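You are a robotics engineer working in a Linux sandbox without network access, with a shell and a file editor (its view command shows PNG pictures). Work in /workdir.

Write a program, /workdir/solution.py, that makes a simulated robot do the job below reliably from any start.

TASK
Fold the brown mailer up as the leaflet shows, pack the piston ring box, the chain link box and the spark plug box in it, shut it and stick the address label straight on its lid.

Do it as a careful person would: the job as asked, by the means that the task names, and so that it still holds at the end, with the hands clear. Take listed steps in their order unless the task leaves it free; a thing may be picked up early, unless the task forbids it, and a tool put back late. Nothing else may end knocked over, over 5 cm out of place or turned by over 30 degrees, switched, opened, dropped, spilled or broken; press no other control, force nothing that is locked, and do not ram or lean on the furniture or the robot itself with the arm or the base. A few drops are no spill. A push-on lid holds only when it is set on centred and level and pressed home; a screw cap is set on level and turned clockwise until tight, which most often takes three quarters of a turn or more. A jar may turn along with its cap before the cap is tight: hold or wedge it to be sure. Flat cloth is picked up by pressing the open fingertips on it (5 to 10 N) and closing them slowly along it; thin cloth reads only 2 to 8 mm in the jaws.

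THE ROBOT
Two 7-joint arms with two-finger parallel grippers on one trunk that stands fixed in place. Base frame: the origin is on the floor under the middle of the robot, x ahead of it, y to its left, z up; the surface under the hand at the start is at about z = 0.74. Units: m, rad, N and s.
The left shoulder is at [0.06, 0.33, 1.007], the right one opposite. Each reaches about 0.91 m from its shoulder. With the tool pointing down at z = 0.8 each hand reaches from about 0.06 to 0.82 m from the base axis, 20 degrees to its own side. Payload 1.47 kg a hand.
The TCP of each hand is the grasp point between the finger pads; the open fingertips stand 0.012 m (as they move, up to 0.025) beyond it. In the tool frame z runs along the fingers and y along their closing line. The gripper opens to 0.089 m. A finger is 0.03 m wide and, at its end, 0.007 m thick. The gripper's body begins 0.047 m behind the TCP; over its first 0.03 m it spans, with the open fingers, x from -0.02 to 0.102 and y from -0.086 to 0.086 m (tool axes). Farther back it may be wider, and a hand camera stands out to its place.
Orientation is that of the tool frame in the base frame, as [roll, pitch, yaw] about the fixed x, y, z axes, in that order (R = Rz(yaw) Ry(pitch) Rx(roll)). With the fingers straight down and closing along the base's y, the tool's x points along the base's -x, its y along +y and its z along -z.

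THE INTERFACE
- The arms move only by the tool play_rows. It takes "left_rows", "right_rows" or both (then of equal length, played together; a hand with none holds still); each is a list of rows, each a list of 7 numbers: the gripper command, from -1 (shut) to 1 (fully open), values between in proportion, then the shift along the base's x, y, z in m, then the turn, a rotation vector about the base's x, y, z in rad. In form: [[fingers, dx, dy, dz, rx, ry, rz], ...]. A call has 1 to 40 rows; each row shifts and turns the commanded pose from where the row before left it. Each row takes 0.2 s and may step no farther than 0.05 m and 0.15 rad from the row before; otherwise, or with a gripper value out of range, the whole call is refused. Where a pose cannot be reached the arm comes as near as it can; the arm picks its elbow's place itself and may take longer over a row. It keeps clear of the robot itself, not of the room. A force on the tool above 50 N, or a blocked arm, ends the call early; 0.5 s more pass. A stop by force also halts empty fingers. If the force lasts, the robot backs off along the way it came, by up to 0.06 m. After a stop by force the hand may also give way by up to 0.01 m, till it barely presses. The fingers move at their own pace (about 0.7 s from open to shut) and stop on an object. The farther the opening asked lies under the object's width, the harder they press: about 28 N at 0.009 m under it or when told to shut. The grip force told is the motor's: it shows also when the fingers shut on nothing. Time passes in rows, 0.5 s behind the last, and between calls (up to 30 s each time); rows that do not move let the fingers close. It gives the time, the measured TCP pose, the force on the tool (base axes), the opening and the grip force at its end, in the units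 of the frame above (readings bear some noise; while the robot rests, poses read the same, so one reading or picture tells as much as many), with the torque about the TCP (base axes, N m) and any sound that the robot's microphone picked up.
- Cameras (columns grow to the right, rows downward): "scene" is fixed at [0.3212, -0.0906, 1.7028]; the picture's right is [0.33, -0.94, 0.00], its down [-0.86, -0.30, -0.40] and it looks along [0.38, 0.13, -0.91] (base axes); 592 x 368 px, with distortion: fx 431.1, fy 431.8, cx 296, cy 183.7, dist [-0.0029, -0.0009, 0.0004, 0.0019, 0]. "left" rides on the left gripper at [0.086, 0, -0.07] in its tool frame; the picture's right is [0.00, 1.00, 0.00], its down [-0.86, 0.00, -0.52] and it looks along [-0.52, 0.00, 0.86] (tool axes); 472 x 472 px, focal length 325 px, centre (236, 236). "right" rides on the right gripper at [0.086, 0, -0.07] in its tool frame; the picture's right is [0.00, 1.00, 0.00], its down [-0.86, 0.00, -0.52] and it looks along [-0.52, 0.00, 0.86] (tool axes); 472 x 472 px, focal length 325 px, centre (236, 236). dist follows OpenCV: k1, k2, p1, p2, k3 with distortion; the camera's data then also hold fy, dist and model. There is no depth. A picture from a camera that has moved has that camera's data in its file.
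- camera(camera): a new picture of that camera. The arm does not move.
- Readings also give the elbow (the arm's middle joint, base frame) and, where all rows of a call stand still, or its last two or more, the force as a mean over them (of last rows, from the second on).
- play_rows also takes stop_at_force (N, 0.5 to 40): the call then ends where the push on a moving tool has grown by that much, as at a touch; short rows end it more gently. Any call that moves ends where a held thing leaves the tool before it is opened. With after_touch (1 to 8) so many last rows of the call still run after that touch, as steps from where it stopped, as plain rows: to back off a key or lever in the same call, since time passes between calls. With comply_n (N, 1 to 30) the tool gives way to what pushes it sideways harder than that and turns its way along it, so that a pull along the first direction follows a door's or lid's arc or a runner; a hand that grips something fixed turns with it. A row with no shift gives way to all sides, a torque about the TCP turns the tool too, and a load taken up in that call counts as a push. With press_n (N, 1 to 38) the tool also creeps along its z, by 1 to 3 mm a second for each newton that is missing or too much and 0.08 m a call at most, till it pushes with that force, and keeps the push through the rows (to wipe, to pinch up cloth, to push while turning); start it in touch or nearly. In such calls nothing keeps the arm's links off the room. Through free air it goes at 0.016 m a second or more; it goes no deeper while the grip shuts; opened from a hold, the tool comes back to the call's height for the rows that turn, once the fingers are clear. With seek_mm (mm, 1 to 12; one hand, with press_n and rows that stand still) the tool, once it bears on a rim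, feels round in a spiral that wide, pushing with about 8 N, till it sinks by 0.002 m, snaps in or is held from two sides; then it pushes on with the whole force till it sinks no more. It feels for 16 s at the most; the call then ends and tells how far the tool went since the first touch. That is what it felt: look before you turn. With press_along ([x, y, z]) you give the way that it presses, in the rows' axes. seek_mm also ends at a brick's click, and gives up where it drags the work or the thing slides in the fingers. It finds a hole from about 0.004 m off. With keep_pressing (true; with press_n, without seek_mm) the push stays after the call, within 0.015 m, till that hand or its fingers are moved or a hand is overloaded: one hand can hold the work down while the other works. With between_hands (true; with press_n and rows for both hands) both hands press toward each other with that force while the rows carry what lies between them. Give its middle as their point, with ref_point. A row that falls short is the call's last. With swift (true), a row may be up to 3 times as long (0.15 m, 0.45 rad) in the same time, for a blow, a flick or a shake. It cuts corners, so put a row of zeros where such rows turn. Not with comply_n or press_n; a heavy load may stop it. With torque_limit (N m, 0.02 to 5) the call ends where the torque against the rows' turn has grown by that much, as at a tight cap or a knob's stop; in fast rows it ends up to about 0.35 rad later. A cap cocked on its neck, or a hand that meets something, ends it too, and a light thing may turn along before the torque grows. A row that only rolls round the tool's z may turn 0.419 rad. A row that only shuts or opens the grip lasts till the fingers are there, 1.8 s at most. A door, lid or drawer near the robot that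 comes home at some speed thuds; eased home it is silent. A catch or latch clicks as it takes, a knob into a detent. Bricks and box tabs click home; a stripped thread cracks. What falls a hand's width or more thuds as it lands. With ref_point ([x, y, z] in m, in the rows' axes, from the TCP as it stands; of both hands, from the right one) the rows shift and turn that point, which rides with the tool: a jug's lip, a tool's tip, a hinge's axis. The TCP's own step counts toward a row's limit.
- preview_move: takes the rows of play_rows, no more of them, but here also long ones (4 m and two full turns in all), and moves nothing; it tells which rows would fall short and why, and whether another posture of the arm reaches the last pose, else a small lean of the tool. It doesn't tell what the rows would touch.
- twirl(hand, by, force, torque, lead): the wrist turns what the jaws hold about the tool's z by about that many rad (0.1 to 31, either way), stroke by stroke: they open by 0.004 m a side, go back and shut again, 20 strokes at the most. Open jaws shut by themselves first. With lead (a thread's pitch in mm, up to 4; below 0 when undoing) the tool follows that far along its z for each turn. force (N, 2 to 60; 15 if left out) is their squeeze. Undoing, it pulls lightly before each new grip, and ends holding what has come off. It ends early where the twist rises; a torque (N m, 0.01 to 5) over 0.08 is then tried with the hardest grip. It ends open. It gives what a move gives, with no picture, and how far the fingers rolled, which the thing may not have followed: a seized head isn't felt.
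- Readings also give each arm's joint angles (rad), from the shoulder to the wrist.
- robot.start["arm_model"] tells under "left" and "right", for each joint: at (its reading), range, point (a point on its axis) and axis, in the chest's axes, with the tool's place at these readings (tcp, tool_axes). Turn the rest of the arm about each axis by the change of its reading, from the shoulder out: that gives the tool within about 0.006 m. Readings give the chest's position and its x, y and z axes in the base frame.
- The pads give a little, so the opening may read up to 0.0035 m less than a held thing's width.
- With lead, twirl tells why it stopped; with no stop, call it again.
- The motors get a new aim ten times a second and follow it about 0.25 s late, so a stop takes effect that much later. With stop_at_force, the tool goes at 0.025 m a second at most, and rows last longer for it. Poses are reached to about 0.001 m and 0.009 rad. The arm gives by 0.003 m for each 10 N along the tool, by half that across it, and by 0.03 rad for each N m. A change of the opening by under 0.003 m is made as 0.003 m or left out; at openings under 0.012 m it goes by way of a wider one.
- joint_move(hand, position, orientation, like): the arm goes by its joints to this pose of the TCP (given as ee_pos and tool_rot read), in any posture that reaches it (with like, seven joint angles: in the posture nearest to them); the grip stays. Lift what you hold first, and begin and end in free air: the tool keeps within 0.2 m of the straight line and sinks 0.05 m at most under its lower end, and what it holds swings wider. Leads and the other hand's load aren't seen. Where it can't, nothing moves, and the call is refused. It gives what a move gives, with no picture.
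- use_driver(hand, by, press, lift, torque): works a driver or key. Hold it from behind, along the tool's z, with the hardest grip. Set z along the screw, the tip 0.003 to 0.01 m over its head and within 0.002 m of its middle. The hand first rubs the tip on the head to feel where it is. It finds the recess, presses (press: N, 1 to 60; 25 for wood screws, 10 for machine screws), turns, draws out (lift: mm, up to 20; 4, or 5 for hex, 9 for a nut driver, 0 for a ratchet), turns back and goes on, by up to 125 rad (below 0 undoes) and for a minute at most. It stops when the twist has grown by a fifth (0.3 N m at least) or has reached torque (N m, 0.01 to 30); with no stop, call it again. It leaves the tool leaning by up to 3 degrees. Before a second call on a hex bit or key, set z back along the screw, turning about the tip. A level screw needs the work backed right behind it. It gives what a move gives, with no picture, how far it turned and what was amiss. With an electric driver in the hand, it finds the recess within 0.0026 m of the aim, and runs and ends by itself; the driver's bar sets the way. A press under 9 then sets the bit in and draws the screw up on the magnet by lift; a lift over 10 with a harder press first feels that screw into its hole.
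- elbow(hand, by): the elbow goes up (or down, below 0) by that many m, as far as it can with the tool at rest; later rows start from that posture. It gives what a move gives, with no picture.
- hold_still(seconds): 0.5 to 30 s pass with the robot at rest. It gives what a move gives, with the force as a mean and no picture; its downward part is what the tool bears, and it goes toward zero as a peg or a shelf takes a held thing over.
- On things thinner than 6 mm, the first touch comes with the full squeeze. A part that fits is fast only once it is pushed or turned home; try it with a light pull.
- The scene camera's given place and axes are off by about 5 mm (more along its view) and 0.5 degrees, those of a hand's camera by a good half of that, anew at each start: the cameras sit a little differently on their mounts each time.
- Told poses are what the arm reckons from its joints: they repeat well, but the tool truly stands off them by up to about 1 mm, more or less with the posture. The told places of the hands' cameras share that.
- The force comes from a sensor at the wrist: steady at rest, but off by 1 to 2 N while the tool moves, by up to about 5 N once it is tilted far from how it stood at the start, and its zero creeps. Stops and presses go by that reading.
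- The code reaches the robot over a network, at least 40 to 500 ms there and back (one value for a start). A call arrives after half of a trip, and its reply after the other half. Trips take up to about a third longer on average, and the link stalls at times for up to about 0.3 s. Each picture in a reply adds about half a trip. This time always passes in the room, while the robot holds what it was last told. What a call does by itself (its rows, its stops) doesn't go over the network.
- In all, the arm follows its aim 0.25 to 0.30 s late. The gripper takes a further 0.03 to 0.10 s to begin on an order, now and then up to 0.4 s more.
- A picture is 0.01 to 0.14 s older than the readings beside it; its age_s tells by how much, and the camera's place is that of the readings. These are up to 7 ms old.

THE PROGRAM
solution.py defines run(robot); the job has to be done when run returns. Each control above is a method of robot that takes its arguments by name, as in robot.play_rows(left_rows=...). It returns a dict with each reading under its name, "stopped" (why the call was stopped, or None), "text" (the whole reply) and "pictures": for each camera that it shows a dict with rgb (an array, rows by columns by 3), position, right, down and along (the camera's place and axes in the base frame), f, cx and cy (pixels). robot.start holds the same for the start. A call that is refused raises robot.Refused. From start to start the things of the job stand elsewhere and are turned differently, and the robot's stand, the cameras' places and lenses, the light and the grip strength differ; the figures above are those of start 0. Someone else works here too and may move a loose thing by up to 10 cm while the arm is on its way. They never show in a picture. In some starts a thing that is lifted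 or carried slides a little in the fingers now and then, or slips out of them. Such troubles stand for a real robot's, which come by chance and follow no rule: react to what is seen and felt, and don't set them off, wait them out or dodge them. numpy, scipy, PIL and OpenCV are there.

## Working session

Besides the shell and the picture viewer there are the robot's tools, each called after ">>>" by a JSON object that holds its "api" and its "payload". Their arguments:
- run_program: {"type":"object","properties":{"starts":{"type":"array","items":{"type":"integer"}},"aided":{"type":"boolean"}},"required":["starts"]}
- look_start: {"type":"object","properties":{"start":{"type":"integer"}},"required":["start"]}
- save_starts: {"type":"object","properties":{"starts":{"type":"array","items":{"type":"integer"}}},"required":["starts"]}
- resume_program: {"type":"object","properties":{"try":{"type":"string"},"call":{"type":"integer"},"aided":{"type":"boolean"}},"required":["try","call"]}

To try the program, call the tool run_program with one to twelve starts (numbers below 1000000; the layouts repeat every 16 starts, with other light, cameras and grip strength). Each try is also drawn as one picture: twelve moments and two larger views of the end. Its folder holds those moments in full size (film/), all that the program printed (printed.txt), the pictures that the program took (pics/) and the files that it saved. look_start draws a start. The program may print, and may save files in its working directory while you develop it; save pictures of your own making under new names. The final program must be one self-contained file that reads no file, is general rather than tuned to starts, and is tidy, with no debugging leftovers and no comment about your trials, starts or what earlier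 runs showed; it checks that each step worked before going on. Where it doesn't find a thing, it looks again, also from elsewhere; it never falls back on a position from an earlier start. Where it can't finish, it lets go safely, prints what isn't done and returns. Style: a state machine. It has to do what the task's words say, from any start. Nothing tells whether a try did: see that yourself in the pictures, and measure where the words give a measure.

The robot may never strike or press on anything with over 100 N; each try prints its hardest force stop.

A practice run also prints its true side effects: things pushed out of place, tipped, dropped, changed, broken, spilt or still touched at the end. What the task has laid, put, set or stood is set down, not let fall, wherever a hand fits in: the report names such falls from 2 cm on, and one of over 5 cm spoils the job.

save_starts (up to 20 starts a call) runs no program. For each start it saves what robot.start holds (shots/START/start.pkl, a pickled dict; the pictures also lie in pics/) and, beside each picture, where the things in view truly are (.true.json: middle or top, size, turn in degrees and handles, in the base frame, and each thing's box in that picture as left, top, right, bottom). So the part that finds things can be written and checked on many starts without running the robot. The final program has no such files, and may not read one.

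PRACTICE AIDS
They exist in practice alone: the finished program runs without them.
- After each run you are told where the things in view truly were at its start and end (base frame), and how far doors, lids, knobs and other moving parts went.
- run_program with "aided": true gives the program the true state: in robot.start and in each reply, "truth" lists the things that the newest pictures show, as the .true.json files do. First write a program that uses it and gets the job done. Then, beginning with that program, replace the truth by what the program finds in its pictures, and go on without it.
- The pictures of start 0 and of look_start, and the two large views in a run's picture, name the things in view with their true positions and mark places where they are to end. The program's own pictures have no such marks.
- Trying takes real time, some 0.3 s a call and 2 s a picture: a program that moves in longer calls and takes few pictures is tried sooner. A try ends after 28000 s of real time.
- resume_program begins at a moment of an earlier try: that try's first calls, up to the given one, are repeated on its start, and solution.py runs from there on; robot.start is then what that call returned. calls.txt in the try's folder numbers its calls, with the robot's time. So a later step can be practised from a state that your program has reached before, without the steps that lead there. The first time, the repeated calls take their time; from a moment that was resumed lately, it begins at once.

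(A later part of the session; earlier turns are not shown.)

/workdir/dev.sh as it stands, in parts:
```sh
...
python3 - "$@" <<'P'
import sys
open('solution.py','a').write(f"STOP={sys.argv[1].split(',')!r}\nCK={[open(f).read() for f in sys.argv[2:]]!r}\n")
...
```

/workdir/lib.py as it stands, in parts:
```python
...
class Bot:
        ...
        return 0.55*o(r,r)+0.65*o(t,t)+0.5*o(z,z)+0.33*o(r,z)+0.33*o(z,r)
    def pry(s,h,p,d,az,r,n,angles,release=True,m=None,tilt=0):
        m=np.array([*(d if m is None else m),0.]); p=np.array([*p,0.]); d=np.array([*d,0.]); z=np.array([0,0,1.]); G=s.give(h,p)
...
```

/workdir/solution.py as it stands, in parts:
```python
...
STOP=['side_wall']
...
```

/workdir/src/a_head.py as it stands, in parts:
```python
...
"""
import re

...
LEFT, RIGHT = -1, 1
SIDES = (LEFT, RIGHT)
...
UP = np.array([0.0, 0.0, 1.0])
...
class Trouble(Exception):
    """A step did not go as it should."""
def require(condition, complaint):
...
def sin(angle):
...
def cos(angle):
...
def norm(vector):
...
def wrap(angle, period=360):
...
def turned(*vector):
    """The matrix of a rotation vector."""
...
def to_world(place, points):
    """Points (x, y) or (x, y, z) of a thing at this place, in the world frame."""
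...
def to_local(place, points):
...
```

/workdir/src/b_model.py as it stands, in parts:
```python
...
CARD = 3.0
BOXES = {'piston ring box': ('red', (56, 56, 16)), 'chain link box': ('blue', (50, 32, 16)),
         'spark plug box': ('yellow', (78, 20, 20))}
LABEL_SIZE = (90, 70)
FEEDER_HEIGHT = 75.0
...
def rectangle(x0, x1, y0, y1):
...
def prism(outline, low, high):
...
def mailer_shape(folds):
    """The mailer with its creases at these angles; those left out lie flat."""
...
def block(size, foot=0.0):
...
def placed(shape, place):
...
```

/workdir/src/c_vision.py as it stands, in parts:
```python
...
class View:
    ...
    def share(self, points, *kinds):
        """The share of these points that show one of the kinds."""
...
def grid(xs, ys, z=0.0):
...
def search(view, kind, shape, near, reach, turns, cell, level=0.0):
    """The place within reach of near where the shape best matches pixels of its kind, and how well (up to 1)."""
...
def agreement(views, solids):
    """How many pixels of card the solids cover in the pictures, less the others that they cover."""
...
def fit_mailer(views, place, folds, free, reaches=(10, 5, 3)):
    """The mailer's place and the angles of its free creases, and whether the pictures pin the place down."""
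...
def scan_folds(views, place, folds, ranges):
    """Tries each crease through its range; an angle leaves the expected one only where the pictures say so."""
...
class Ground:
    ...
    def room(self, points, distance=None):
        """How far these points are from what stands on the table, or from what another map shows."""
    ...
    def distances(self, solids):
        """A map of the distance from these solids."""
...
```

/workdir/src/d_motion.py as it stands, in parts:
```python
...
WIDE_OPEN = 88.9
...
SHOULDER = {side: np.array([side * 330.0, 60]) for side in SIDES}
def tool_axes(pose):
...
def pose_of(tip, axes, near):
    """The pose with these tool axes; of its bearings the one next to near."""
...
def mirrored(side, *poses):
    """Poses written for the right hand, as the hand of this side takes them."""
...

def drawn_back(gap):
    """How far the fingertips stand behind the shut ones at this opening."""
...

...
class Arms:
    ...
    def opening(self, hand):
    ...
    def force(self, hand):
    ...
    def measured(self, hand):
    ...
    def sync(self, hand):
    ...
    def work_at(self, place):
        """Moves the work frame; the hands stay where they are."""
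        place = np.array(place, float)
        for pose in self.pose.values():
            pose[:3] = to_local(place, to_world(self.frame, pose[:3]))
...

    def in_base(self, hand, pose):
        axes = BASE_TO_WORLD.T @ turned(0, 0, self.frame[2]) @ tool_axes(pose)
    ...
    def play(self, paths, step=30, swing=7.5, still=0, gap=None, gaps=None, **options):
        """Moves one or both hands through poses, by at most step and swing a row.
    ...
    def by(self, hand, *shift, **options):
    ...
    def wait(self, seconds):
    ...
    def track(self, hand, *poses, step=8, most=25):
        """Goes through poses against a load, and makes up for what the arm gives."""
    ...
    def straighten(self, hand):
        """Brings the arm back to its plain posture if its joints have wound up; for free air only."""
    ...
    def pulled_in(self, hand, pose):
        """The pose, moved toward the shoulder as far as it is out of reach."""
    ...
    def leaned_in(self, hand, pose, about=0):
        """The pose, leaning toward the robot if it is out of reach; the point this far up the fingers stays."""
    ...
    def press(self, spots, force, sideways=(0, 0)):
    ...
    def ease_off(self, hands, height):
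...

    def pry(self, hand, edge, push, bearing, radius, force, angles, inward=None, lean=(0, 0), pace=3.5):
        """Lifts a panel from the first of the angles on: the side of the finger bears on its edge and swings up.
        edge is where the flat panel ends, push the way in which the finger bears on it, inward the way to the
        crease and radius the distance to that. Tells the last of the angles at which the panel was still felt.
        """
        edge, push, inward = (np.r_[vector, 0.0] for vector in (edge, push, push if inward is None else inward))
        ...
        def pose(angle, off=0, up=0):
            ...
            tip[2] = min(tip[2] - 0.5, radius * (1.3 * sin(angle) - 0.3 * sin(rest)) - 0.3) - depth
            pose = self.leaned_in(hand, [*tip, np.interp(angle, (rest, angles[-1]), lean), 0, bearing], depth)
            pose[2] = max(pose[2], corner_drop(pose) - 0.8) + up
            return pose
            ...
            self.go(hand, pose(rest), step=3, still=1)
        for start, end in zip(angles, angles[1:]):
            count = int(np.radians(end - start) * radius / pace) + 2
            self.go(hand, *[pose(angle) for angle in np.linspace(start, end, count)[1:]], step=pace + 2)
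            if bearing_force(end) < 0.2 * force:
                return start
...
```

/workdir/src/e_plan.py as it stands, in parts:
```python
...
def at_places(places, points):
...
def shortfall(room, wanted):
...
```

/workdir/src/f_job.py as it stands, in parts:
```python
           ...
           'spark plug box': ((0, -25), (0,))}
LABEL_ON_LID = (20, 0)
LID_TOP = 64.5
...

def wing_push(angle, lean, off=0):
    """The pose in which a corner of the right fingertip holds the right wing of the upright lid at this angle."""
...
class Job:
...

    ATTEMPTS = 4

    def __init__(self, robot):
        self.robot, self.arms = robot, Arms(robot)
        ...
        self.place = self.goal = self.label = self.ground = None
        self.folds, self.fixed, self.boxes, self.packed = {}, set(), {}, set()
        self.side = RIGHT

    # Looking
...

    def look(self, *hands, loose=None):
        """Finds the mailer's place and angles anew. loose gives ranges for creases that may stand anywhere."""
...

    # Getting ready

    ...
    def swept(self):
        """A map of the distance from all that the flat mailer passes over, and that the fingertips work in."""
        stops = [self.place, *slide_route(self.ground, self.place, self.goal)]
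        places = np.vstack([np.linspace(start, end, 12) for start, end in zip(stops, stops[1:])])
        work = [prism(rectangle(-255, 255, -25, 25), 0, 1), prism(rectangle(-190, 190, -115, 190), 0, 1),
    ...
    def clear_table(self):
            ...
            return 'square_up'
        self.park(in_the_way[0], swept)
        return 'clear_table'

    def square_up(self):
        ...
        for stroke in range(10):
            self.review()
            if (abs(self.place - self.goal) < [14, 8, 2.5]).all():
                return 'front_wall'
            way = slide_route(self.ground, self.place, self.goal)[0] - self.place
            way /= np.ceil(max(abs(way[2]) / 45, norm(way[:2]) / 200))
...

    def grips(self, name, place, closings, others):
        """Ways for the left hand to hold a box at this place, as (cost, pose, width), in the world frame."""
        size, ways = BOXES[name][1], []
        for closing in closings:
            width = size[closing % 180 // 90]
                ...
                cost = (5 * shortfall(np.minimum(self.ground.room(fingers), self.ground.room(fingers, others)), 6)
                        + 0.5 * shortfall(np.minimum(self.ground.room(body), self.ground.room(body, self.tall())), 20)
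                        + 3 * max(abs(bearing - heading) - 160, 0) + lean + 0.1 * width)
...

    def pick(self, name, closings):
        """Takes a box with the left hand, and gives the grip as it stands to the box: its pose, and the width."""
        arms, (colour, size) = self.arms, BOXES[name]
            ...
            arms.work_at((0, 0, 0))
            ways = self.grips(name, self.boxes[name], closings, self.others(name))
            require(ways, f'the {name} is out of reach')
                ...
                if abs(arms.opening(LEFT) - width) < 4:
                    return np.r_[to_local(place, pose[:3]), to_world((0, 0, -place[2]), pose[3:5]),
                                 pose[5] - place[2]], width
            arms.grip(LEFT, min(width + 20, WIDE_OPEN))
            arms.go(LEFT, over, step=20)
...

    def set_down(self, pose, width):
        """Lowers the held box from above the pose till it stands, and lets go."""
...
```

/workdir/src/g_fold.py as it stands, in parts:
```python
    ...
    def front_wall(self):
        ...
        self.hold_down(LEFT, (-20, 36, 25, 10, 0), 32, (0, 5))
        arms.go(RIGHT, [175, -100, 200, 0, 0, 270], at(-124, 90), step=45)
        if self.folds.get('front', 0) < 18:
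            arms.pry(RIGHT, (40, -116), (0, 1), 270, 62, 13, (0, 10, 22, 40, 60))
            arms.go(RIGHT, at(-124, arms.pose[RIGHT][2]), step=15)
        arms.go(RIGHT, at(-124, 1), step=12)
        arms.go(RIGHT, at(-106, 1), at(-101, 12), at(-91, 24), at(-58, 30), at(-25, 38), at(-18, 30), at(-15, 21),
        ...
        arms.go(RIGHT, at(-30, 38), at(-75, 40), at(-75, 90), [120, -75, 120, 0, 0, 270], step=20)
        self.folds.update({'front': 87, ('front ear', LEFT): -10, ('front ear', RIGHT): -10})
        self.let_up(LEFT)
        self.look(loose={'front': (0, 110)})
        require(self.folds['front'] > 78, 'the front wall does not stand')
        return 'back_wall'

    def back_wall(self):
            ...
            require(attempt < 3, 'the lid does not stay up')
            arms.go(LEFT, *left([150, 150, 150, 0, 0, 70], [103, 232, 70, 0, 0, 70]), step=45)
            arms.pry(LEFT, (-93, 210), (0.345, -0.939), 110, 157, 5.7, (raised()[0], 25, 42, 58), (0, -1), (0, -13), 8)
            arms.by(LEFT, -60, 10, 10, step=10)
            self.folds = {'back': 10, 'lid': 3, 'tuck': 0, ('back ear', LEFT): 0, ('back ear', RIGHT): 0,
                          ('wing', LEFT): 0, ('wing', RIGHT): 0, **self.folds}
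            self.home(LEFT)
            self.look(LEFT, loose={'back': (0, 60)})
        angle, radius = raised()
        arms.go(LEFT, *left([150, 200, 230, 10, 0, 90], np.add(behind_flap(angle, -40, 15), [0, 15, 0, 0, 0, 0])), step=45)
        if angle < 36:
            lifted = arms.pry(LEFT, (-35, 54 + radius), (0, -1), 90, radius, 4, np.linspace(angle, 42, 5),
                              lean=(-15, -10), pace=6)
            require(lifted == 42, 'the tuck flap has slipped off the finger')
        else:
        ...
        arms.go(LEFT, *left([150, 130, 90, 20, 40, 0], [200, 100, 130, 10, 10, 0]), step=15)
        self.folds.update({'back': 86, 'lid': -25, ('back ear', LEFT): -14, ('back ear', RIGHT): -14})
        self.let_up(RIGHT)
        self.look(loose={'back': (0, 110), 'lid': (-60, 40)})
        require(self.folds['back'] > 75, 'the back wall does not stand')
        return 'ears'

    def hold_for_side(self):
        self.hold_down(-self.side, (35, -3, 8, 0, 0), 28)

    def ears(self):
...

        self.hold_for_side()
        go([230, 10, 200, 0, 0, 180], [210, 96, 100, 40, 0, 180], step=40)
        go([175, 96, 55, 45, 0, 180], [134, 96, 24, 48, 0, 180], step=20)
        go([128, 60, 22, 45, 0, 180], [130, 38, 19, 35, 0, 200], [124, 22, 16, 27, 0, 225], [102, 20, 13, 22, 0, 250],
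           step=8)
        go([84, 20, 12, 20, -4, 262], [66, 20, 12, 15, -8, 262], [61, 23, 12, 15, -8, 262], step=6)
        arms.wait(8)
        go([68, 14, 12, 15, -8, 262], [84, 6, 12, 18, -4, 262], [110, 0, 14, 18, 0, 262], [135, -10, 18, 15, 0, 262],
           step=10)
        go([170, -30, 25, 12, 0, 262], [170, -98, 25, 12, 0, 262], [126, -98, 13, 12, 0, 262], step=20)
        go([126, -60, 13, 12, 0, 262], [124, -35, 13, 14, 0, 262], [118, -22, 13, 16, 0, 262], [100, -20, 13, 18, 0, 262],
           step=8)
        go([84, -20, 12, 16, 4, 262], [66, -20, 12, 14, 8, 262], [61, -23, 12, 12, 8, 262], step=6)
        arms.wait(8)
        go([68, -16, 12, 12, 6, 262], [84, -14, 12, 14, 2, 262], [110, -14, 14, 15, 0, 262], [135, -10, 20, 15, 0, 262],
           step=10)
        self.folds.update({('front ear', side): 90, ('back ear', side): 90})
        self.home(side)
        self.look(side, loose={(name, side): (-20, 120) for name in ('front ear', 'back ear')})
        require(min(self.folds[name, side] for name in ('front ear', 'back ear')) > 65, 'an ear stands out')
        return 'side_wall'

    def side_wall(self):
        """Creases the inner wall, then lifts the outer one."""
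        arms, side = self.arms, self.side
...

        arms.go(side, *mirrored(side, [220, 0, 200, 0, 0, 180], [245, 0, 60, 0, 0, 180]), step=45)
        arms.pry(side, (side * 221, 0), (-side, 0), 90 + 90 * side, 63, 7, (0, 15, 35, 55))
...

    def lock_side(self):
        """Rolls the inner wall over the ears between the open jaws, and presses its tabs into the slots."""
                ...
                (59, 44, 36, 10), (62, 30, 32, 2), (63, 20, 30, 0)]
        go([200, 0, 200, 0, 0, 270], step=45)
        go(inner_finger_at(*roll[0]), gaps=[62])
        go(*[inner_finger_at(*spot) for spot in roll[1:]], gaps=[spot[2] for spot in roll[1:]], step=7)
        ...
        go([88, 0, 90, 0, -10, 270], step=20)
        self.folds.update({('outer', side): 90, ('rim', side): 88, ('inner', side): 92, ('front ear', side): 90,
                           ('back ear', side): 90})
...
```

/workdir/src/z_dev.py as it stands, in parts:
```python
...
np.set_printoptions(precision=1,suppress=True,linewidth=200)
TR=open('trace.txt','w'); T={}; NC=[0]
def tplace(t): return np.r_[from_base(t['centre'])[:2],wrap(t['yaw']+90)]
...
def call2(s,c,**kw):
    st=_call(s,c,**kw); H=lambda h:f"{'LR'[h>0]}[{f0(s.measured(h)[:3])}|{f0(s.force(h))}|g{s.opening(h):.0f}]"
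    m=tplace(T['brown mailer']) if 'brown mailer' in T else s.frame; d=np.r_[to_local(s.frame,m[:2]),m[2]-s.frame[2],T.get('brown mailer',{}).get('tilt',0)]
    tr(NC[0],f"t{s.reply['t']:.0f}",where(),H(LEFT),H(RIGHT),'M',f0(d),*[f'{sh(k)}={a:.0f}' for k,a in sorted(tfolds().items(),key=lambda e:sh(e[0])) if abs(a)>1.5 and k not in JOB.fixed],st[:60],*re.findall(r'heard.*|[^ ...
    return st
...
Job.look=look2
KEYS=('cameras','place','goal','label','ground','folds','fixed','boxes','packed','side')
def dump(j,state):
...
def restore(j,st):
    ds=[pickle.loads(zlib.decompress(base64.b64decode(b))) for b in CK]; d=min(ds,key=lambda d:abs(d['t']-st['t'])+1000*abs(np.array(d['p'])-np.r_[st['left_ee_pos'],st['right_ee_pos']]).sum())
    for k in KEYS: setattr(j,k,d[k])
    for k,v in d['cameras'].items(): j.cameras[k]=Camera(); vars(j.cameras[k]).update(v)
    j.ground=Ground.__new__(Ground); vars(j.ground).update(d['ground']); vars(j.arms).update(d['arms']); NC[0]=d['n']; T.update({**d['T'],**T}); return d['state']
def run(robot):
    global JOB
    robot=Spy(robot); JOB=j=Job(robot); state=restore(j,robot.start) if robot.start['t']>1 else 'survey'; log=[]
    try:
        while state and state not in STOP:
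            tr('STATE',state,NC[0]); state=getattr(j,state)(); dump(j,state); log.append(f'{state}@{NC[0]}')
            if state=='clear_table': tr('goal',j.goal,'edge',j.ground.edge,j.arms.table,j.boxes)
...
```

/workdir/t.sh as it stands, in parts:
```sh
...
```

```bash
cd /workdir && python3 - <<'P'
s=open('src/d_motion.py').read()
s=s.replace('''lean=(0, 0), pace=3.5):''','''tilt=0):''')
s=s.replace('''        crease and radius the distance to that. Tells the last of the angles at which the panel was still felt.
''','''        crease and radius the distance to that. The finger rolls by tilt, which takes a corner of it under the edge.
        Tells the last of the angles at which the panel was still felt.
''')
s=s.replace('''            pose = self.leaned_in(hand, [*tip, np.interp(angle, (rest, angles[-1]), lean), 0, bearing], depth)
''','''            roll = tilt * np.interp(angle, (0, 12), (0, 1)) * abs(inward[[1, 0]])
            pose = self.leaned_in(hand, [*tip, *roll, bearing], depth)
''')
s=s.replace('''        for start, end in zip(angles, angles[1:]):
            count = int(np.radians(end - start) * radius / pace) + 2
            self.go(hand, *[pose(angle) for angle in np.linspace(start, end, count)[1:]], step=pace + 2)
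''','''        self.go(hand, pose(rest, up=-1.5))
        for start, end in zip(angles, angles[1:]):
            self.go(hand, *[pose(angle) for angle in np.linspace(start, end, int((end - start) / 2.5) + 2)[1:]], step=10)
''')
open('src/d_motion.py','w').write(s)

s=open('src/f_job.py').read()
s=s.replace('''        self.folds, self.fixed, self.boxes, self.packed = {}, set(), {}, set()
        self.side = RIGHT
''','''        self.folds, self.loose, self.fixed, self.boxes = {}, {}, set(), {}
        self.done, self.side, self.holder, self.carried = set(), RIGHT, None, None
''')
s=s.replace('''    ATTEMPTS = 4

''','')
a=s.index('    def look(self'); b=s.index('    # Getting ready')
s=s[:a]+'''    def expect(self, folds):
        """Notes the angles that a step is about to leave; the next look seeks these creases over their whole range."""
        self.folds.update(folds)
        self.loose.update({name: RANGES[name if name in RANGES else name[0]] for name in folds})

    def look(self, *hands):
        """Finds the mailer's place and angles anew, and tells by how much it has moved."""
        free = [name for name in self.folds if name not in self.fixed]
        for attempt in range(3):
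            views = [self.view(hand) for hand in hands or SIDES]
            if attempt:
                views.append(self.view())
            folds = scan_folds(views, self.place, self.folds, self.loose)
            shape = mailer_shape(folds)
            found, _ = search(views[0], 'card', shape, self.place, 140, self.place[2] + np.arange(-33, 34, 3), 4)
            place = max((fit_mailer(views, guess, folds, [])[0] for guess in (self.place, found)),
                        key=lambda place: agreement(views, placed(shape, place)))
            moved = max(norm(place[:2] - self.place[:2]), 2 * abs(place[2] - self.place[2]))
            if moved > 5:
                folds = scan_folds(views, place, self.folds, self.loose)
            place, folds, sure = fit_mailer(views, place, folds, free)
            if sure:
                self.place = (place + self.place) / 2 if len(views) == 1 and moved < 3 else place
                self.folds, self.loose = folds, {}
                self.arms.work_at(self.place)
                return moved
            self.arms.play({hand: [self.arms.pose[hand] + [0, -50, 25, 0, 0, 0]] for hand in hands or SIDES}, still=1)
        raise Trouble('the mailer is not seen as it should be')

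    def review(self):
        """Takes both hands off the mailer and looks at it."""
        if self.holder:
            self.arms.ease_off([self.holder], 110)
            self.holder = None
        self.home()
        self.look()

    def astray(self):
        return (abs(self.place - self.goal) > ([60, 45, 15] if 'folded' in self.done else [30, 20, 7])).any()

    def hold_down(self, hand, spot, force, sideways=(0, 0)):
        """One hand pins the mailer's floor down; the other one looks where it lies, before and after."""
        over, = mirrored(hand, [*spot[:2], 130, *spot[2:]])
        self.arms.go(hand, np.r_[self.arms.pose[hand][:5], over[5]], over, step=45, gap=0, still=1)
        require(self.look(-hand) < 6, 'the mailer was moved')
        self.holder = hand
        self.arms.press({hand: np.delete(over, 2)}, force, sideways)
        require(self.look(-hand) < 6, 'the mailer was moved')

'''+s[b:]
s=s.replace('''        self.park(in_the_way[0], swept)
        return 'clear_table'
''','''        self.pick(in_the_way[0], (0, 90))
        self.park()
        return 'clear_table'
''')
s=s.replace('''                return 'front_wall'
            way = slide''','''                return self.next_step()
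            way = slide''')
s=s.replace('''    def grips(self, name, place, closings, others):
        """Ways for the left hand to hold a box at this place, as (cost, pose, width), in the world frame."""
        size, ways = BOXES[name][1], []
''','''    def grips(self, name, place, closings):
        """Ways for the left hand to hold a box at this place, as (cost, pose, width), in the world frame."""
        size, others, tall, ways = BOXES[name][1], self.others(name), self.tall(), []
''').replace("self.ground.room(body, self.tall())","self.ground.room(body, tall)")
s=s.replace(", closings, self.others(name))",", closings)")
s=s.replace('''        """Takes a box with the left hand, and gives the grip as it stands to the box: its pose, and the width."""''','''        """Takes a box with the left hand, and notes how the hand stands to it."""''')
s=s.replace('''                    return np.r_[to_local(place, pose[:3]), to_world((0, 0, -place[2]), pose[3:5]),
                                 pose[5] - place[2]], width
''','''                    self.carried = name, width, moved_pose(pose, np.zeros(3), place)
                    return
''')
a=s.index('    def set_down(self')
s=s[:a]+'''    def still_carried(self):
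        if self.carried and abs(self.arms.opening(LEFT) - self.carried[1]) > 4:
            self.carried = None
        return self.carried is not None

    def set_down(self, pose):
        """Lowers the carried box to the pose, by touch, and lets go."""
        arms = self.arms
        require(self.still_carried(), 'a box has slipped out of the jaws')
        arms.go(LEFT, pose + np.r_[4 * UP, 0, 0, 0], step=5, stop_at_force=5) or arms.by(LEFT, 0, 0, -6, step=1.5, stop_at_force=3)
        require(arms.pose[LEFT][2] < pose[2] + 24, 'the box has met something on its way down')
        arms.grip(LEFT, self.carried[1] + 5.5)
        self.carried = None
        arms.by(LEFT, 0, 0, 28, step=10)

    def park(self):
        """Sets the carried box down on a spot that is out of the way and from where it can be packed."""
        arms, ground, (name, _, grip) = self.arms, self.ground, self.carried
        arms.work_at((0, 0, 0))
        places = np.vstack([grid(np.arange(-450, -100, 10), np.arange(ground.edge + 50, 780, 10), bearing - grip[5])
                            .reshape(-1, 3) for bearing in (-45, 0, 45, 90, 135, 180)])
        spots = at_places(places, block(BOXES[name][1])[0])
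        cost = (5 * shortfall(ground.room(spots, self.swept()), 20) + 2 * shortfall(ground.room(spots), 35)
                + 3 * shortfall(ground.room(spots, self.others(name)), 38)
                + 0.05 * norm(places[:, :2] - self.boxes[name][:2])
                + 3 * np.maximum(norm(places[:, :2] - SHOULDER[LEFT]) - 690, 0)
                + 0.02 * abs(places[:, 2] + grip[5] - arms.pose[LEFT][5]))
        place = places[min(np.argsort(cost)[:60], key=lambda index: cost[index] + min(
            [way[0] for way in self.grips(name, places[index], PACKING[name][1])] + [500]))]
        pose, height = moved_pose(grip, place), max(arms.pose[LEFT][2], 45)
        arms.go(LEFT, *[arms.pulled_in(LEFT, np.r_[stop[:2], height, stop[3:]]) for stop in (arms.pose[LEFT], pose)],
                step=25, still=1)
        self.boxes[name] = place
        self.set_down(pose)
        arms.go(LEFT, arms.pulled_in(LEFT, np.r_[pose[:2], CARRY, pose[3:]]))

'''
s=s.replace('''        stops = [self.place, *slide_route(self.ground, self.place, self.goal)]
''','''        if 'folded' in self.done:
            return self.ground.distances(placed([prism(rectangle(-190, 190, -300, 190), 0, 1)], self.place))
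        stops = [self.place, *slide_route(self.ground, self.place, self.goal)]
''')
s=s.replace('''LABEL_ON_LID =''','''RANGES = {'front': (0, 110), 'back': (0, 110), 'lid': (-60, 100), 'tuck': (-10, 120), 'front ear': (-50, 120),
          'back ear': (-50, 120), 'wing': (-10, 120), 'outer': (0, 95), 'rim': (0, 95), 'inner': (0, 150)}
FRONT_GRIP = [30, -54, 46, 40, 0, 0]
LABEL_GRIP = (33, -16.5)
LABEL_ON_LID =''')
s=s.replace('''def wing_push(''','''def held_label(pose, slip):
    """The label in the right hand's jaws; slip is its shift and turn about the fingertips, and its droop."""
    corners = to_world(slip[:3], block((*LABEL_SIZE, 0))[0] - [*LABEL_GRIP, 0])
    return [pose[:3] + corners @ (tool_axes(pose)[:, [0, 2, 1]] * [1, 1, -1] @ turned(slip[3], 0, 0)).T]


def wing_push(''')
open('src/f_job.py','w').write(s)

s=open('src/d_motion.py').read()
s=s.replace('''def drawn_back(gap):''','''def moved_pose(pose, place, frame=(0, 0, 0)):
    """A pose that is given for a thing at this place, as it reads in a frame."""
    turn = place[2] - frame[2]
    return np.r_[to_local(frame, to_world(place, pose[:3])), to_world((0, 0, turn), pose[3:5]), pose[5] + turn]


def drawn_back(gap):''')
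a=s.index("        place = np.array(place, float)\n        for pose in self.pose.values()"); b=s.index("    def in_base")
s=s[:a]+'''        self.pose = {hand: moved_pose(pose, self.frame, place) for hand, pose in self.pose.items()}
        self.frame = np.array(place, float)

'''+s[b:]
open('src/d_motion.py','w').write(s)

s=open('src/g_fold.py').read()
def rep(a,b):
    global s
    assert a in s,a
    s=s.replace(a,b)
rep('''        arms.go(RIGHT, [175, -100, 200, 0, 0, 270], at(-124, 90), step=45)
        if self.folds.get('front', 0) < 18:
            arms.pry(RIGHT, (40, -116), (0, 1), 270, 62, 13, (0, 10, 22, 40, 60))
            arms.go(RIGHT, at(-124, arms.pose[RIGHT][2]), step=15)
''','''        rest = max(self.folds.get('front', 0), 0)
        self.expect({'front': 87, ('front ear', LEFT): -15, ('front ear', RIGHT): -15})
        arms.go(RIGHT, [175, -100, 200, 0, 0, 270], at(-124, 90), step=45)
        if rest < 18:
            lifted = arms.pry(RIGHT, (40, -116), (0, 1), 270, 62, 13, (rest, rest + 10, rest + 22, 44, 60))
            arms.go(RIGHT, at(-124, arms.pose[RIGHT][2]), step=15)
            require(lifted >= 44, 'the front wall has slipped off the fingertip')
''')
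rep('''        self.folds.update({'front': 87, ('front ear', LEFT): -10, ('front ear', RIGHT): -10})
        self.let_up(LEFT)
        self.look(loose={'front': (0, 110)})
        require(self.folds['front'] > 78, 'the front wall does not stand')
        return 'back_wall'
''','''        self.review()
        require(self.folds['front'] > 78, 'the front wall does not stand')
        return self.next_step()
''')
rep('''            arms.go(LEFT, *left([150, 150, 150, 0, 0, 70], [103, 232, 70, 0, 0, 70]), step=45)
            arms.pry(LEFT, (-93, 210), (0.345, -0.939), 110, 157, 5.7, (raised()[0], 25, 42, 58), (0, -1), (0, -13), 8)
            arms.by(LEFT, -60, 10, 10, step=10)
            self.folds = {'back': 10, 'lid': 3, 'tuck': 0, ('back ear', LEFT): 0, ('back ear', RIGHT): 0,
                          ('wing', LEFT): 0, ('wing', RIGHT): 0, **self.folds}
            self.home(LEFT)
            self.look(LEFT, loose={'back': (0, 60)})
        angle, radius = raised()
''','''            rest = raised()[0]
            self.expect({'back': 10, 'lid': 0})
            arms.go(LEFT, *left([150, 150, 150, 0, 0, 70], [103, 232, 70, 0, 0, 70]), step=45)
            arms.pry(LEFT, (-93, 210), (0.345, -0.939), 110, 157, 5.7, (rest, 20, 38, 56), (0, -1), -22)
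            arms.by(LEFT, -60, 10, 10, step=10)
            self.home(LEFT)
            self.look(LEFT)
        angle, radius = raised()
        self.expect({'back': 88, 'lid': -30, 'tuck': 0, ('back ear', LEFT): -30, ('back ear', RIGHT): -30})
''')
rep('''            lifted = arms.pry(LEFT, (-35, 54 + radius), (0, -1), 90, radius, 4, np.linspace(angle, 42, 5),
                              lean=(-15, -10), pace=6)
''','''            lifted = arms.pry(LEFT, (-35, 54 + radius), (0, -1), 90, radius, 4, np.linspace(angle, 42, 5), tilt=-13)
''')
rep('''        self.folds.update({'back': 86, 'lid': -25, ('back ear', LEFT): -14, ('back ear', RIGHT): -14})
        self.let_up(RIGHT)
        self.look(loose={'back': (0, 110), 'lid': (-60, 40)})
        require(self.folds['back'] > 75, 'the back wall does not stand')
        return 'ears'
''','''        self.review()
        require(self.folds['back'] > 75, 'the back wall does not stand')
        return self.next_step()
''')
rep('''        self.hold_down(-self.side, (35, -3, 8, 0, 0), 28)
''','''        if self.holder is None:
            self.hold_down(-self.side, (35, -3, 8, 0, 0), 28)
''')
rep('''        self.hold_for_side()
        go([230''','''        self.hold_for_side()
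        self.expect({('front ear', side): 90, ('back ear', side): 90})
        go([230''')
rep('''        self.folds.update({('front ear', side): 90, ('back ear', side): 90})
        self.home(side)
        self.look(side, loose={(name, side): (-20, 120) for name in ('front ear', 'back ear')})
        require(min(self.folds[name, side] for name in ('front ear', 'back ear')) > 65, 'an ear stands out')
        return 'side_wall'
''','''        go([150, -10, 90, 15, 0, 262], [130, -10, 100, 15, 0, 180], step=25)
        for y in (-36, 36):
            go([88, y, 82, 15, 0, 180], step=25)
            go([88, y, 61, 15, 0, 180], [88, y, 61, 15, 0, 180], [88, y, 61, 15, 0, 180], [88, y, 82, 15, 0, 180], step=4)
        self.home(side)
        self.look(side)
        require(min(self.folds[name, side] for name in ('front ear', 'back ear')) > 65, 'an ear stands out')
        return self.next_step()
''')
a=s.index("        arms.go(side, *mirrored(side, [220, 0, 200, 0, 0, 180]"); b=s.index("    def lock_side")
s=s[:a]+'''        self.hold_for_side()
        rest = max(self.folds.get(('inner', side), 0), 0)
        self.expect({('outer', side): 55, ('rim', side): 5, ('inner', side): 85})
        arms.go(side, *mirrored(side, [220, 0, 200, 0, 0, 180], [245, 0, 90, 0, 0, 180]), step=45)
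        if rest < 15:
            lifted = arms.pry(side, (side * 221, 0), (-side, 0), 90 + 90 * side, 63, 7, (rest, 20, 38, 55))
            push((229, arms.pose[side][2], 0), step=15)
            require(lifted >= 38, 'the inner wall has slipped off the fingertip')
        if rest < 60:
            push((229, 1, 0), step=15)
            push((211, 1, 0), (206, 12, 0), (196, 24, 0), (175, 35, 0), (150, 40, 5), (125, 40, 10), (108, 36, 12),
                 (100, 24, 10), (100, 14, 6), step=8)
            arms.wait(6)
            push((108, 36, 12), (150, 42, 10), (195, 42, 0), step=15)
        arms.pry(side, (side * 160, 0), (-side, 0), 90 + 90 * side, 68, 7, (0, 15, 30, 42))
        push((146, 36, 0), (125, 42, 5), (105, 42, 10), (90, 40, 15), step=8)
        arms.wait(4)
        push((125, 45, 10), (170, 45, 0), (170, 110, 0), step=15)
        self.home(side)
        self.look(side)
        require(self.folds['outer', side] > 30, 'the side wall does not stand')
        return self.next_step()

'''+s[b:]
rep('''        go([200, 0, 200, 0, 0, 270], step=45)
''','''        self.hold_for_side()
        self.expect({('outer', side): 90, ('rim', side): 88, ('inner', side): 92})
        go([200, 0, 200, 0, 0, 270], step=45)
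''')
a=s.index("        self.folds.update({('outer', side): 90, ('rim'")
s=s[:a]+'''        require(arms.heard.count('click') >= 2, 'the tabs have not clicked into the slots')
        self.done.add(('locked', side))
        self.settle({('outer', side): 90, ('rim', side): 88, ('inner', side): 92, ('front ear', side): 90,
                     ('back ear', side): 90})
        if ('locked', -side) in self.done:
            self.done.add('folded')
            self.settle({'front': 89, 'back': 89})
        self.review()
        return self.next_step()

'''
open('src/g_fold.py','w').write(s)

s=open('src/f_job.py').read()
rep('''    def look(self''','''    def settle(self, folds):
        """Notes creases that are locked from now on."""
        self.folds.update(folds)
        self.fixed |= set(folds)
        self.loose = {name: span for name, span in self.loose.items() if name not in folds}

    def look(self''')
open('src/f_job.py','w').write(s)
P
cat > src/h_pack.py <<'E'
    # Packing

    def inside(self, name):
        """Whether the hands' cameras, from their home spots, see this box in the mailer."""
        colour, size = BOXES[name]
        floor = to_world(self.place, grid(np.arange(-78, 79, 2), np.arange(-48, 49, 2), size[2]).reshape(-1, 3))
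        return max(self.view(hand).share(floor, colour) for hand in SIDES) * 4 * len(floor) > 0.3 * size[0] * size[1]

    def pack(self):
        """Carries the next box in over the left wall; one that lies awkwardly is first put where it can be taken."""
        arms = self.arms
        name = next(name for name in PACKING if name not in self.done)
        spot, closings = PACKING[name]
        arms.work_at((0, 0, 0))
        ways = self.grips(name, self.boxes[name], closings)
        awkward = (not ways or ways[0][0] > 35) and ('parked', name) not in self.done
        self.pick(name, (0, 90) if awkward else closings)
        grip = self.carried[2]
        if awkward or norm(grip[3:5]) > 1:
            self.done.add(('parked', name))
            self.park()
            return 'pack'
        arms.work_at(self.place)
        start = arms.pose[LEFT]
        arms.go(LEFT, arms.pulled_in(LEFT, np.r_[start[:2], CARRY, start[3:]]), step=20)
        require(self.still_carried(), 'a box has slipped out of the jaws')
        arms.go(LEFT, arms.pulled_in(LEFT, np.r_[min(start[0], -250), start[1], CARRY, start[3:]]),
                [-250, -10, CARRY, 0, 0, -90], step=30)
        self.home(RIGHT)
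        self.look(RIGHT)
        require(not self.astray(), 'the mailer was moved')
        require(self.still_carried(), 'a box has slipped out of the jaws')
        arms.go(LEFT, [-250, -10, CARRY, 0, 0, -90], [spot[0], -10, CARRY, 0, 0, -90], [*spot, CARRY - 8, 0, 0, -90],
                still=1)
        self.set_down(np.r_[spot, grip[2] + CARD, 0, 0, -90])
        arms.go(LEFT, [*spot, 70, 0, 0, -90], [spot[0], -10, CARRY, 0, 0, -90], [-200, -10, 130, 0, 0, -90], step=25)
        self.review()
        require(self.inside(name), f'the {name} is not in the mailer')
        self.done.add(name)
        self.boxes.pop(name)
        return self.next_step()

E
cat > src/i_shut.py <<'E'
    # Shutting

    def lid_angle(self):
        """How far the lid leans over the mailer from upright."""
        return self.folds['back'] + self.folds['lid'] - 90

    def hold_front(self, hand):
        arms = self.arms
        arms.go(hand, *mirrored(hand, [140, -60, 170, 25, 0, 0], [70, -54, 110, 40, 0, 0]), gap=24, step=40)
        blocked = arms.go(hand, *mirrored(hand, FRONT_GRIP), step=5, stop_at_force=8)
        require(not blocked and arms.grip(hand, 0) > 1, 'the front wall is not between the jaws')

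    def free_front(self, hand):
        self.arms.grip(hand, 14)
        self.arms.go(hand, *mirrored(hand, [30, -56, 80, 40, 0, 0], [30, -85, 90, 40, 0, 0], [130, -85, 130, 30, 0, 0]),
                     step=15)

    def shift_mailer(self):
        """Takes the folded mailer back to its working place by its front wall."""
        self.hold_front(RIGHT)
        self.arms.work_at(self.goal)
        self.arms.go(RIGHT, FRONT_GRIP, step=6, swing=2, still=2)
        self.free_front(RIGHT)
        self.place = self.goal.copy()
        self.review()
        return self.next_step()

    def hold_lid(self, hand):
        """Takes the tuck flap from above, and stands the lid upright by it."""
        arms, angle = self.arms, self.lid_angle()

        def at(angle, y=0, z=0):
            return mirrored(hand, np.r_[on_lid(angle, 28 if hand == RIGHT else 15, 123.4, 0) + [0, y, z], 0, 0, 0])[0]

        self.expect({'lid': -8})
        arms.go(hand, *mirrored(hand, [130, 20, 250, 0, 0, 0]), arms.pulled_in(hand, at(angle, 0, 70)), gap=WIDE_OPEN)
        arms.go(hand, at(angle, angle / 4, -4), step=20)
        arms.go(hand, at(angle / 3, 0, -9), at(0, 0, -4), gaps=[70, 30], step=10)
        arms.go(hand, at(0), gap=0, still=5)
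        require(arms.opening(hand) > 1, 'the tuck flap is not between the jaws')

    def fold_wing(self):
        arms, side = self.arms, self.side

        def go(*poses, **options):
            arms.go(side, *mirrored(side, *poses), **options)

        self.hold_front(side)
        self.hold_lid(-side)
        self.free_front(side)
        self.expect({('wing', side): 95})
        go([190, 20, 150, 35, -5, 0], [180, 85, 130, 35, -5, 0], wing_push(0, -5, 22), gap=0)
        go(*[wing_push(*stop) for stop in ((0, -5), (30, -8), (60, -18), (90, -28), (120, -30), (140, -30), (157, -30))],
           step=7)
        arms.wait(8)
        go(wing_push(120, -30), wing_push(90, -30), wing_push(70, -30, 10), [190, 0, 140, 35, -15, 0], step=10)
        arms.by(-side, 0, 6, 0, gap=60, still=4)
        arms.by(-side, 0, 0, 62, step=20)
        self.review()
        require(self.folds['wing', side] > 85, 'a wing stands out')
        return self.next_step()

    def shut(self):
        """Creases the tuck flap, then draws the lid down by it and steers it in behind the front wall.

        The flap is creased to less than a right angle, so that its spring holds the lid shut. The near fingertip of
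        the right hand leads the flap, the far one presses the lid home, and the left hand backs the mailer.
        """
        arms, gap = self.arms, 46

        def leading(lid, flap, lean):
            corner = 4.8 * np.clip((90 - lid - flap - lean) / 10 + 0.5, 0, 1)
            return one_finger_at(on_flap(lid, flap, 39) + [0, corner, 0], -1, gap, lean)

        def pressing(lid, gap, lean):
            return one_finger_at(on_lid(lid, 15, 68, -CARD / 2), 1, gap, lean)

        self.hold_front(LEFT)
        self.hold_lid(RIGHT)
        self.expect({'lid': 91, 'tuck': 88})
        arms.go(RIGHT, *[flap_grip(*stop) for stop in ((-12, 12), (-25, 35), (-35, 60), (-39, 85), (-40, 104))],
                step=10, swing=6.5, still=1)
        arms.go(RIGHT, flap_grip(-37, 85), flap_grip(-30, 60), swing=6.5)
        arms.go(RIGHT, flap_grip(-28, 56), gap=40, still=3)
        arms.go(RIGHT, flap_grip(-28, 56, 70), step=20)
        arms.go(RIGHT, leading(-22, 54, 0) + [0, 10, 40, 0, 0, 0], gap=gap, swing=6.5)
        arms.go(RIGHT, leading(-24, 52, 0) + [0, 3, 3, 0, 0, 0], step=10)
        arms.go(RIGHT, leading(-12, 62, 0), leading(-5, 82, 0), step=6, still=1)
        self.free_front(LEFT)
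        arms.go(LEFT, [-190, -60, 170, 0, 0, 180], [-190, 90, 170, 0, 0, 90], gap=WIDE_OPEN)
        arms.go(RIGHT, leading(10, 84, -12), leading(22, 84, -24), leading(35, 84, -35), step=8, still=1)
        arms.go(LEFT, [0, 95, 120, 0, 0, 90], [0, 80, 25, 0, 0, 90], [0, 71, 25, 0, 0, 90], step=20)
        arms.track(RIGHT, *[leading(*stop) for stop in ((40, 98, -35), (45, 110, -35), (55, 110, -35), (61, 110, -33),
                                                        (66, 110, -30))], step=5)
        arms.go(RIGHT, pressing(70, gap, -24), step=4, still=1)
        arms.go(RIGHT, pressing(74, 60, -20), gaps=[60], step=4, still=1)
        arms.go(LEFT, [0, 95, 40, 0, 0, 90], [-190, 95, 120, 0, 0, 90])
        arms.go(RIGHT, pressing(77, 70, -5), pressing(80, WIDE_OPEN, 0), gaps=[70, WIDE_OPEN], step=4, still=1)
        for lid in (88, 93, 96, 99):
            arms.go(RIGHT, pressing(lid, WIDE_OPEN, 0), step=4, still=1)
            if arms.force(RIGHT)[2] > 15:
                break
        arms.wait(15)
        arms.by(RIGHT, 0, 0, 30, step=3)
        self.review()
        require(self.lid_angle() > 84, 'the lid does not stay shut')
        self.done.add('shut')
        self.settle({'tuck': 88, ('wing', LEFT): 92, ('wing', RIGHT): 92})
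        return self.next_step()

E
cat > src/j_label.py <<'E'
    # Labelling

    def take_label(self):
        """Pinches the label's free edge at its right corner, and peels it off by rolling the hand."""
        arms, x, lean = self.arms, LABEL_GRIP[0], -66
        for attempt in range(4):
            arms.work_at(self.label)
            arms.go(RIGHT, arms.pulled_in(RIGHT, [x, -50, 200, 0, -10, 0]), gap=22, step=40, still=1)
            arms.straighten(RIGHT)
            place = self.see(RIGHT, 'white', block((*LABEL_SIZE, 0), FEEDER_HEIGHT), self.label, 120,
                             ['grey', 'dark', 'table'], FEEDER_HEIGHT)
            if place is None:
                self.find_label()
                continue
            moved, self.label = norm(place[:2] - self.label[:2]), np.r_[place[:2], wrap(place[2], 180)]
            if moved < 15:
                break
        else:
            raise Trouble('the label is not seen on its feeder')
        arms.work_at(self.label)
        grip = np.array([x, -16, FEEDER_HEIGHT + 2.7, 0, lean, 0])
        arms.go(RIGHT, [x, -60, 140, 0, lean, 0], [x, -48, FEEDER_HEIGHT - 1, 0, lean, 0])
        arms.go(RIGHT, [x, -17, FEEDER_HEIGHT - 1, 0, lean, 0], step=8, still=1)
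        arms.go(RIGHT, grip, gaps=[8], step=2)
        arms.grip(RIGHT, 0)

        def peeled(shift, lift, roll):
            return pose_of(grip[:3] + [shift, 0, lift], turned(0, -roll, 0) @ tool_axes(grip), 0)

        arms.go(RIGHT, peeled(0, 2.5, 3), peeled(-1, 10, 12), peeled(-4, 25, 30), step=2, swing=2.9)
        self.done.add('label taken')
        arms.go(RIGHT, peeled(-8, 50, 30), peeled(-8, 80, 20), peeled(-8, 90, 0), step=7)
        return 'lay_label'

    def lay_label(self):
        """Measures the label in the jaws, lays its far edge on the lid and lowers the rest."""
        arms, lean = self.arms, -55
        reach = LABEL_SIZE[1] / 2 - LABEL_GRIP[1]

        def laying(angle, above=0, slip=np.zeros(3)):
            tip = np.r_[LABEL_ON_LID, LID_TOP] + [LABEL_GRIP[0], LABEL_SIZE[1] / 2 - reach * cos(angle),
                                                  reach * sin(angle) + above]
            axes = tool_axes([0, 0, 0, 0, lean, 0]) @ turned(0, slip[2], 0)
            return pose_of(tip - axes[:, [0, 2]] @ slip[:2], axes, 0)

        self.home(LEFT)
        self.look(LEFT)
        arms.go(RIGHT, laying(90 + lean, 50), step=25)
        for spot in ([-40, -10, 190, -20, 0, 180], [-60, 20, 220, -10, 0, 180], None):
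            if spot is None:
                self.done.discard('label taken')
                raise Trouble('the label is not in the jaws')
            arms.go(LEFT, spot, gap=0, still=1)
            hand, view = moved_pose(arms.measured(RIGHT), self.place), self.view(LEFT)
            slip, unsure, met = fit([view], lambda values: held_label(hand, values), np.zeros(4), [8, 8, 8, 2], 'white',
                                    ['card', 'table', 'dark'], (24, 12, 6, 3))
            if met > 0.4 and unsure[2] < 1:
                break
        if self.look(LEFT) > 6:
            arms.go(LEFT, spot)
        arms.go(RIGHT, laying(90 + lean, 3, slip), step=10)
        arms.go(RIGHT, *[laying(angle, 0, slip) for angle in (90 + lean, 25, 15, 7)], step=4, still=1)
        self.done.add('label laid')
        arms.go(LEFT, [0, 15, 100, -30, 0, 180], [0, 15, LID_TOP + 6, -30, 0, 180], step=15)
        arms.go(LEFT, [0, 15, LID_TOP - 2, -30, 0, 180], step=3, still=3)
        arms.go(RIGHT, laying(7, 3, slip), gap=10, still=3)
        arms.by(RIGHT, 0, -30, 0, step=4)
        arms.go(RIGHT, [150, -70, 150, 0, -30, 0])
        arms.go(LEFT, [0, 15, 100, -30, 0, 180], step=10)
        return 'smooth_label'

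    def smooth_label(self):
        """Dabs the label down all over, from its far edge on, and looks how it lies."""
        arms = self.arms
        self.review()
        for y in (24, 0, -24):
            for x in (-30, 0, 30):
                spot = np.add(LABEL_ON_LID, (x, y))
                arms.go(LEFT, [*spot, LID_TOP + 22, 0, 0, 180], [*spot, LID_TOP + 6, 0, 0, 180], gap=0, step=25, still=1)
                arms.by(LEFT, 0, 0, -22, step=2.5, stop_at_force=6)
                arms.go(LEFT, [*spot, LID_TOP + 22, 0, 0, 180], step=8)
        self.review()
        arms.go(LEFT, [-10, 0, 170, 0, 0, 180], still=1)
        label = self.see(LEFT, 'white', block((*LABEL_SIZE, 0), LID_TOP), np.r_[to_world(self.place, LABEL_ON_LID), self.place[2]],
                         60, ['card'], LID_TOP)
        self.home()
        require(label is not None, 'the label is not seen on the lid')
        if abs(wrap(label[2] - self.place[2], 180)) > 5:
            print('The label has come to lie crooked.')
        if self.lid_angle() < 84:
            print('The lid has come up again.')
        self.done.add('labelled')
        return None

E
cat > src/k_main.py <<'E'
    # Choosing the step, and getting over troubles

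    def next_step(self):
        """The first step that is still to be done, going by the last look."""
        done, angle = self.done, lambda *name: self.folds.get(name if name[1:] else name[0], 0)
        if self.ground is None:
            return 'survey'
        if 'label laid' in done:
            return 'smooth_label'
        if 'shut' in done:
            return 'lay_label' if 'label taken' in done else 'take_label'
        if self.astray():
            return 'shift_mailer' if 'folded' in done else 'clear_table'
        if ('locked', RIGHT) not in done:
            if angle('front') < 72:
                return 'front_wall'
            if angle('back') < 70:
                return 'back_wall'
        for self.side in (RIGHT, LEFT):
            if ('locked', self.side) not in done:
                if angle('outer', self.side) > 30:
                    return 'lock_side'
                return 'ears' if min(angle('front ear', self.side), angle('back ear', self.side)) < 65 else 'side_wall'
        if not done >= set(BOXES):
            return 'pack'
        for self.side in (RIGHT, LEFT):
            if angle('wing', self.side) < 85:
                return 'fold_wing'
        return 'shut'

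    def back_off(self):
        """Takes the hands out of the work the way they went in; what they carry stays in their jaws."""
        arms = self.arms
        carrying = {LEFT: self.still_carried(), RIGHT: 'label taken' in self.done and 'label laid' not in self.done}
        for hand in sorted(SIDES, key=lambda hand: hand == self.holder):
            arms.sync(hand)
            if not carrying[hand] and arms.gap[hand] < 1 < arms.opening(hand) or hand == RIGHT and 'label laid' in self.done:
                arms.grip(hand, 16)
            pose = arms.pose[hand]
            if pose[2] < 230:
                back = np.r_[pose[:3] - 40 * tool_axes(pose)[:, 2], pose[3:]]
                arms.go(hand, back, arms.pulled_in(hand, np.r_[back[:2], max(back[2], 120), back[3:]]), step=10)
        self.holder = None

    def recover(self):
        """Frees the hands and looks at everything anew."""
        self.back_off()
        if self.ground is None:
            return 'survey'
        if self.still_carried():
            self.arms.work_at(self.place)
            if abs(self.arms.pose[LEFT][0]) < 150 and abs(self.arms.pose[LEFT][1]) < 80:
                self.arms.go(LEFT, [-250, -10, 120, 0, 0, self.arms.pose[LEFT][5]])
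            self.park()
        if 'label taken' in self.done and 'label laid' not in self.done:
            return 'lay_label'
        self.review()
        if 'folded' in self.done:
            for name in [name for name in self.boxes if self.inside(name)]:
                self.done.add(name)
                self.boxes.pop(name)
        return self.next_step()

    def give_up(self):
        try:
            self.back_off()
            self.step_aside()
        except Trouble as trouble:
            print(f'The hands could not be taken away: {trouble}.')
        steps = {'folded': 'folding the mailer', **{name: f'packing the {name}' for name in BOXES},
                 'shut': 'shutting the mailer', 'labelled': 'sticking the label on'}
        print('Not done:', ', '.join(words for step, words in steps.items() if step not in self.done))

    def run(self, state='survey'):
        visits = Counter()
        while state:
            visits[state] += 1
            if visits[state] > 10:
                return self.give_up()
            try:
                state = getattr(self, state)()
            except Trouble as trouble:
                print(f'{state}: {trouble}')
                state = 'recover'


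def run(robot):
    Job(robot).run()
E
sed -i 's/^import re$/import re\nfrom collections import Counter/' src/a_head.py
python3 - <<'P'
s=open('/workdir/src/z_dev.py').read()
s=s.replace("'folds','fixed','boxes','packed','side')","'folds','fixed','boxes','loose','done','side','holder','carried')")
s=s.replace("for k in KEYS: setattr(j,k,d[k])","for k in KEYS: setattr(j,k,d.get(k,getattr(j,k)))")
a=s.index("    try:\n        while state and")
s=s[:a]+'''    if OVERRIDE: exec(OVERRIDE,globals(),{'j':j}); state=getattr(j,'forced',state)
    visits=Counter(); troubles=0
    while state and state not in STOP and visits[state]<10 and troubles<=MAXTR:
        visits[state]+=1; tr('STATE',state,NC[0],j.side)
        try: new=getattr(j,state)()
        except Trouble as e: log.append(f'{state}@{NC[0]}:{str(e)[:60]}'); tr('TROUBLE',e); new='recover'; troubles+=1
        if state in('survey','clear_table') and j.ground: tr('goal',j.goal,'edge',j.ground.edge,f1(j.arms.table.values()),*[f0(p) for p in j.boxes.values()])
        state=new; dump(j,state)
    tr('END',state,NC[0])
    print(*log[-6:],'END',state,NC[0],sep='; ')
'''
s=s.replace("def run(robot):\n    global JOB","""_see=Job.see
def see2(s,hand,kind,*a):
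    p=_see(s,hand,kind,*a); n={'white':'address label',**{c:n for n,(c,_) in BOXES.items()}}[kind]
    tr('  SEE',n,'None' if p is None else f1(p),'err',f1(np.r_[(p-tplace(T[n]))[:2],wrap(p[2]-tplace(T[n])[2],90)]) if p is not None and n in T else '')
    return p
Job.see=see2
_fit=fit
def fit(views,build,guess,spread,kind,*a):
    r=_fit(views,build,guess,spread,kind,*a)
    if kind=='white': tr('  FIT',f1(r[0]),'unsure',f1(r[1]),f'met {r[2]:.2f}')
    return r
def run(robot):
    global JOB""")
s=s.replace("if abs(a)>1.5 and k not in JOB.fixed],","if abs(a-LAST.get(k,0))>1.5 and not LAST.update({k:a})],")
s=s.replace("T={}; NC=[0]","T={}; NC=[0]; LAST={}")
s=s.replace("|g{s.opening(h):.0f}]","|g{s.opening(h):.1f}]")
open('/workdir/src/z_dev.py','w').write(s)
s=open('/workdir/dev.sh').read()
s=s.replace("import sys","import sys,os").replace('''f"STOP=''','''f"MAXTR={os.environ.get('MAXTR',0)}\\nOVERRIDE={os.environ.get('OV','')!r}\\nSTOP=''')
open('/workdir/dev.sh','w').write(s)
P
MAXTR=1 ./dev.sh none
```

```text
(no output)
```

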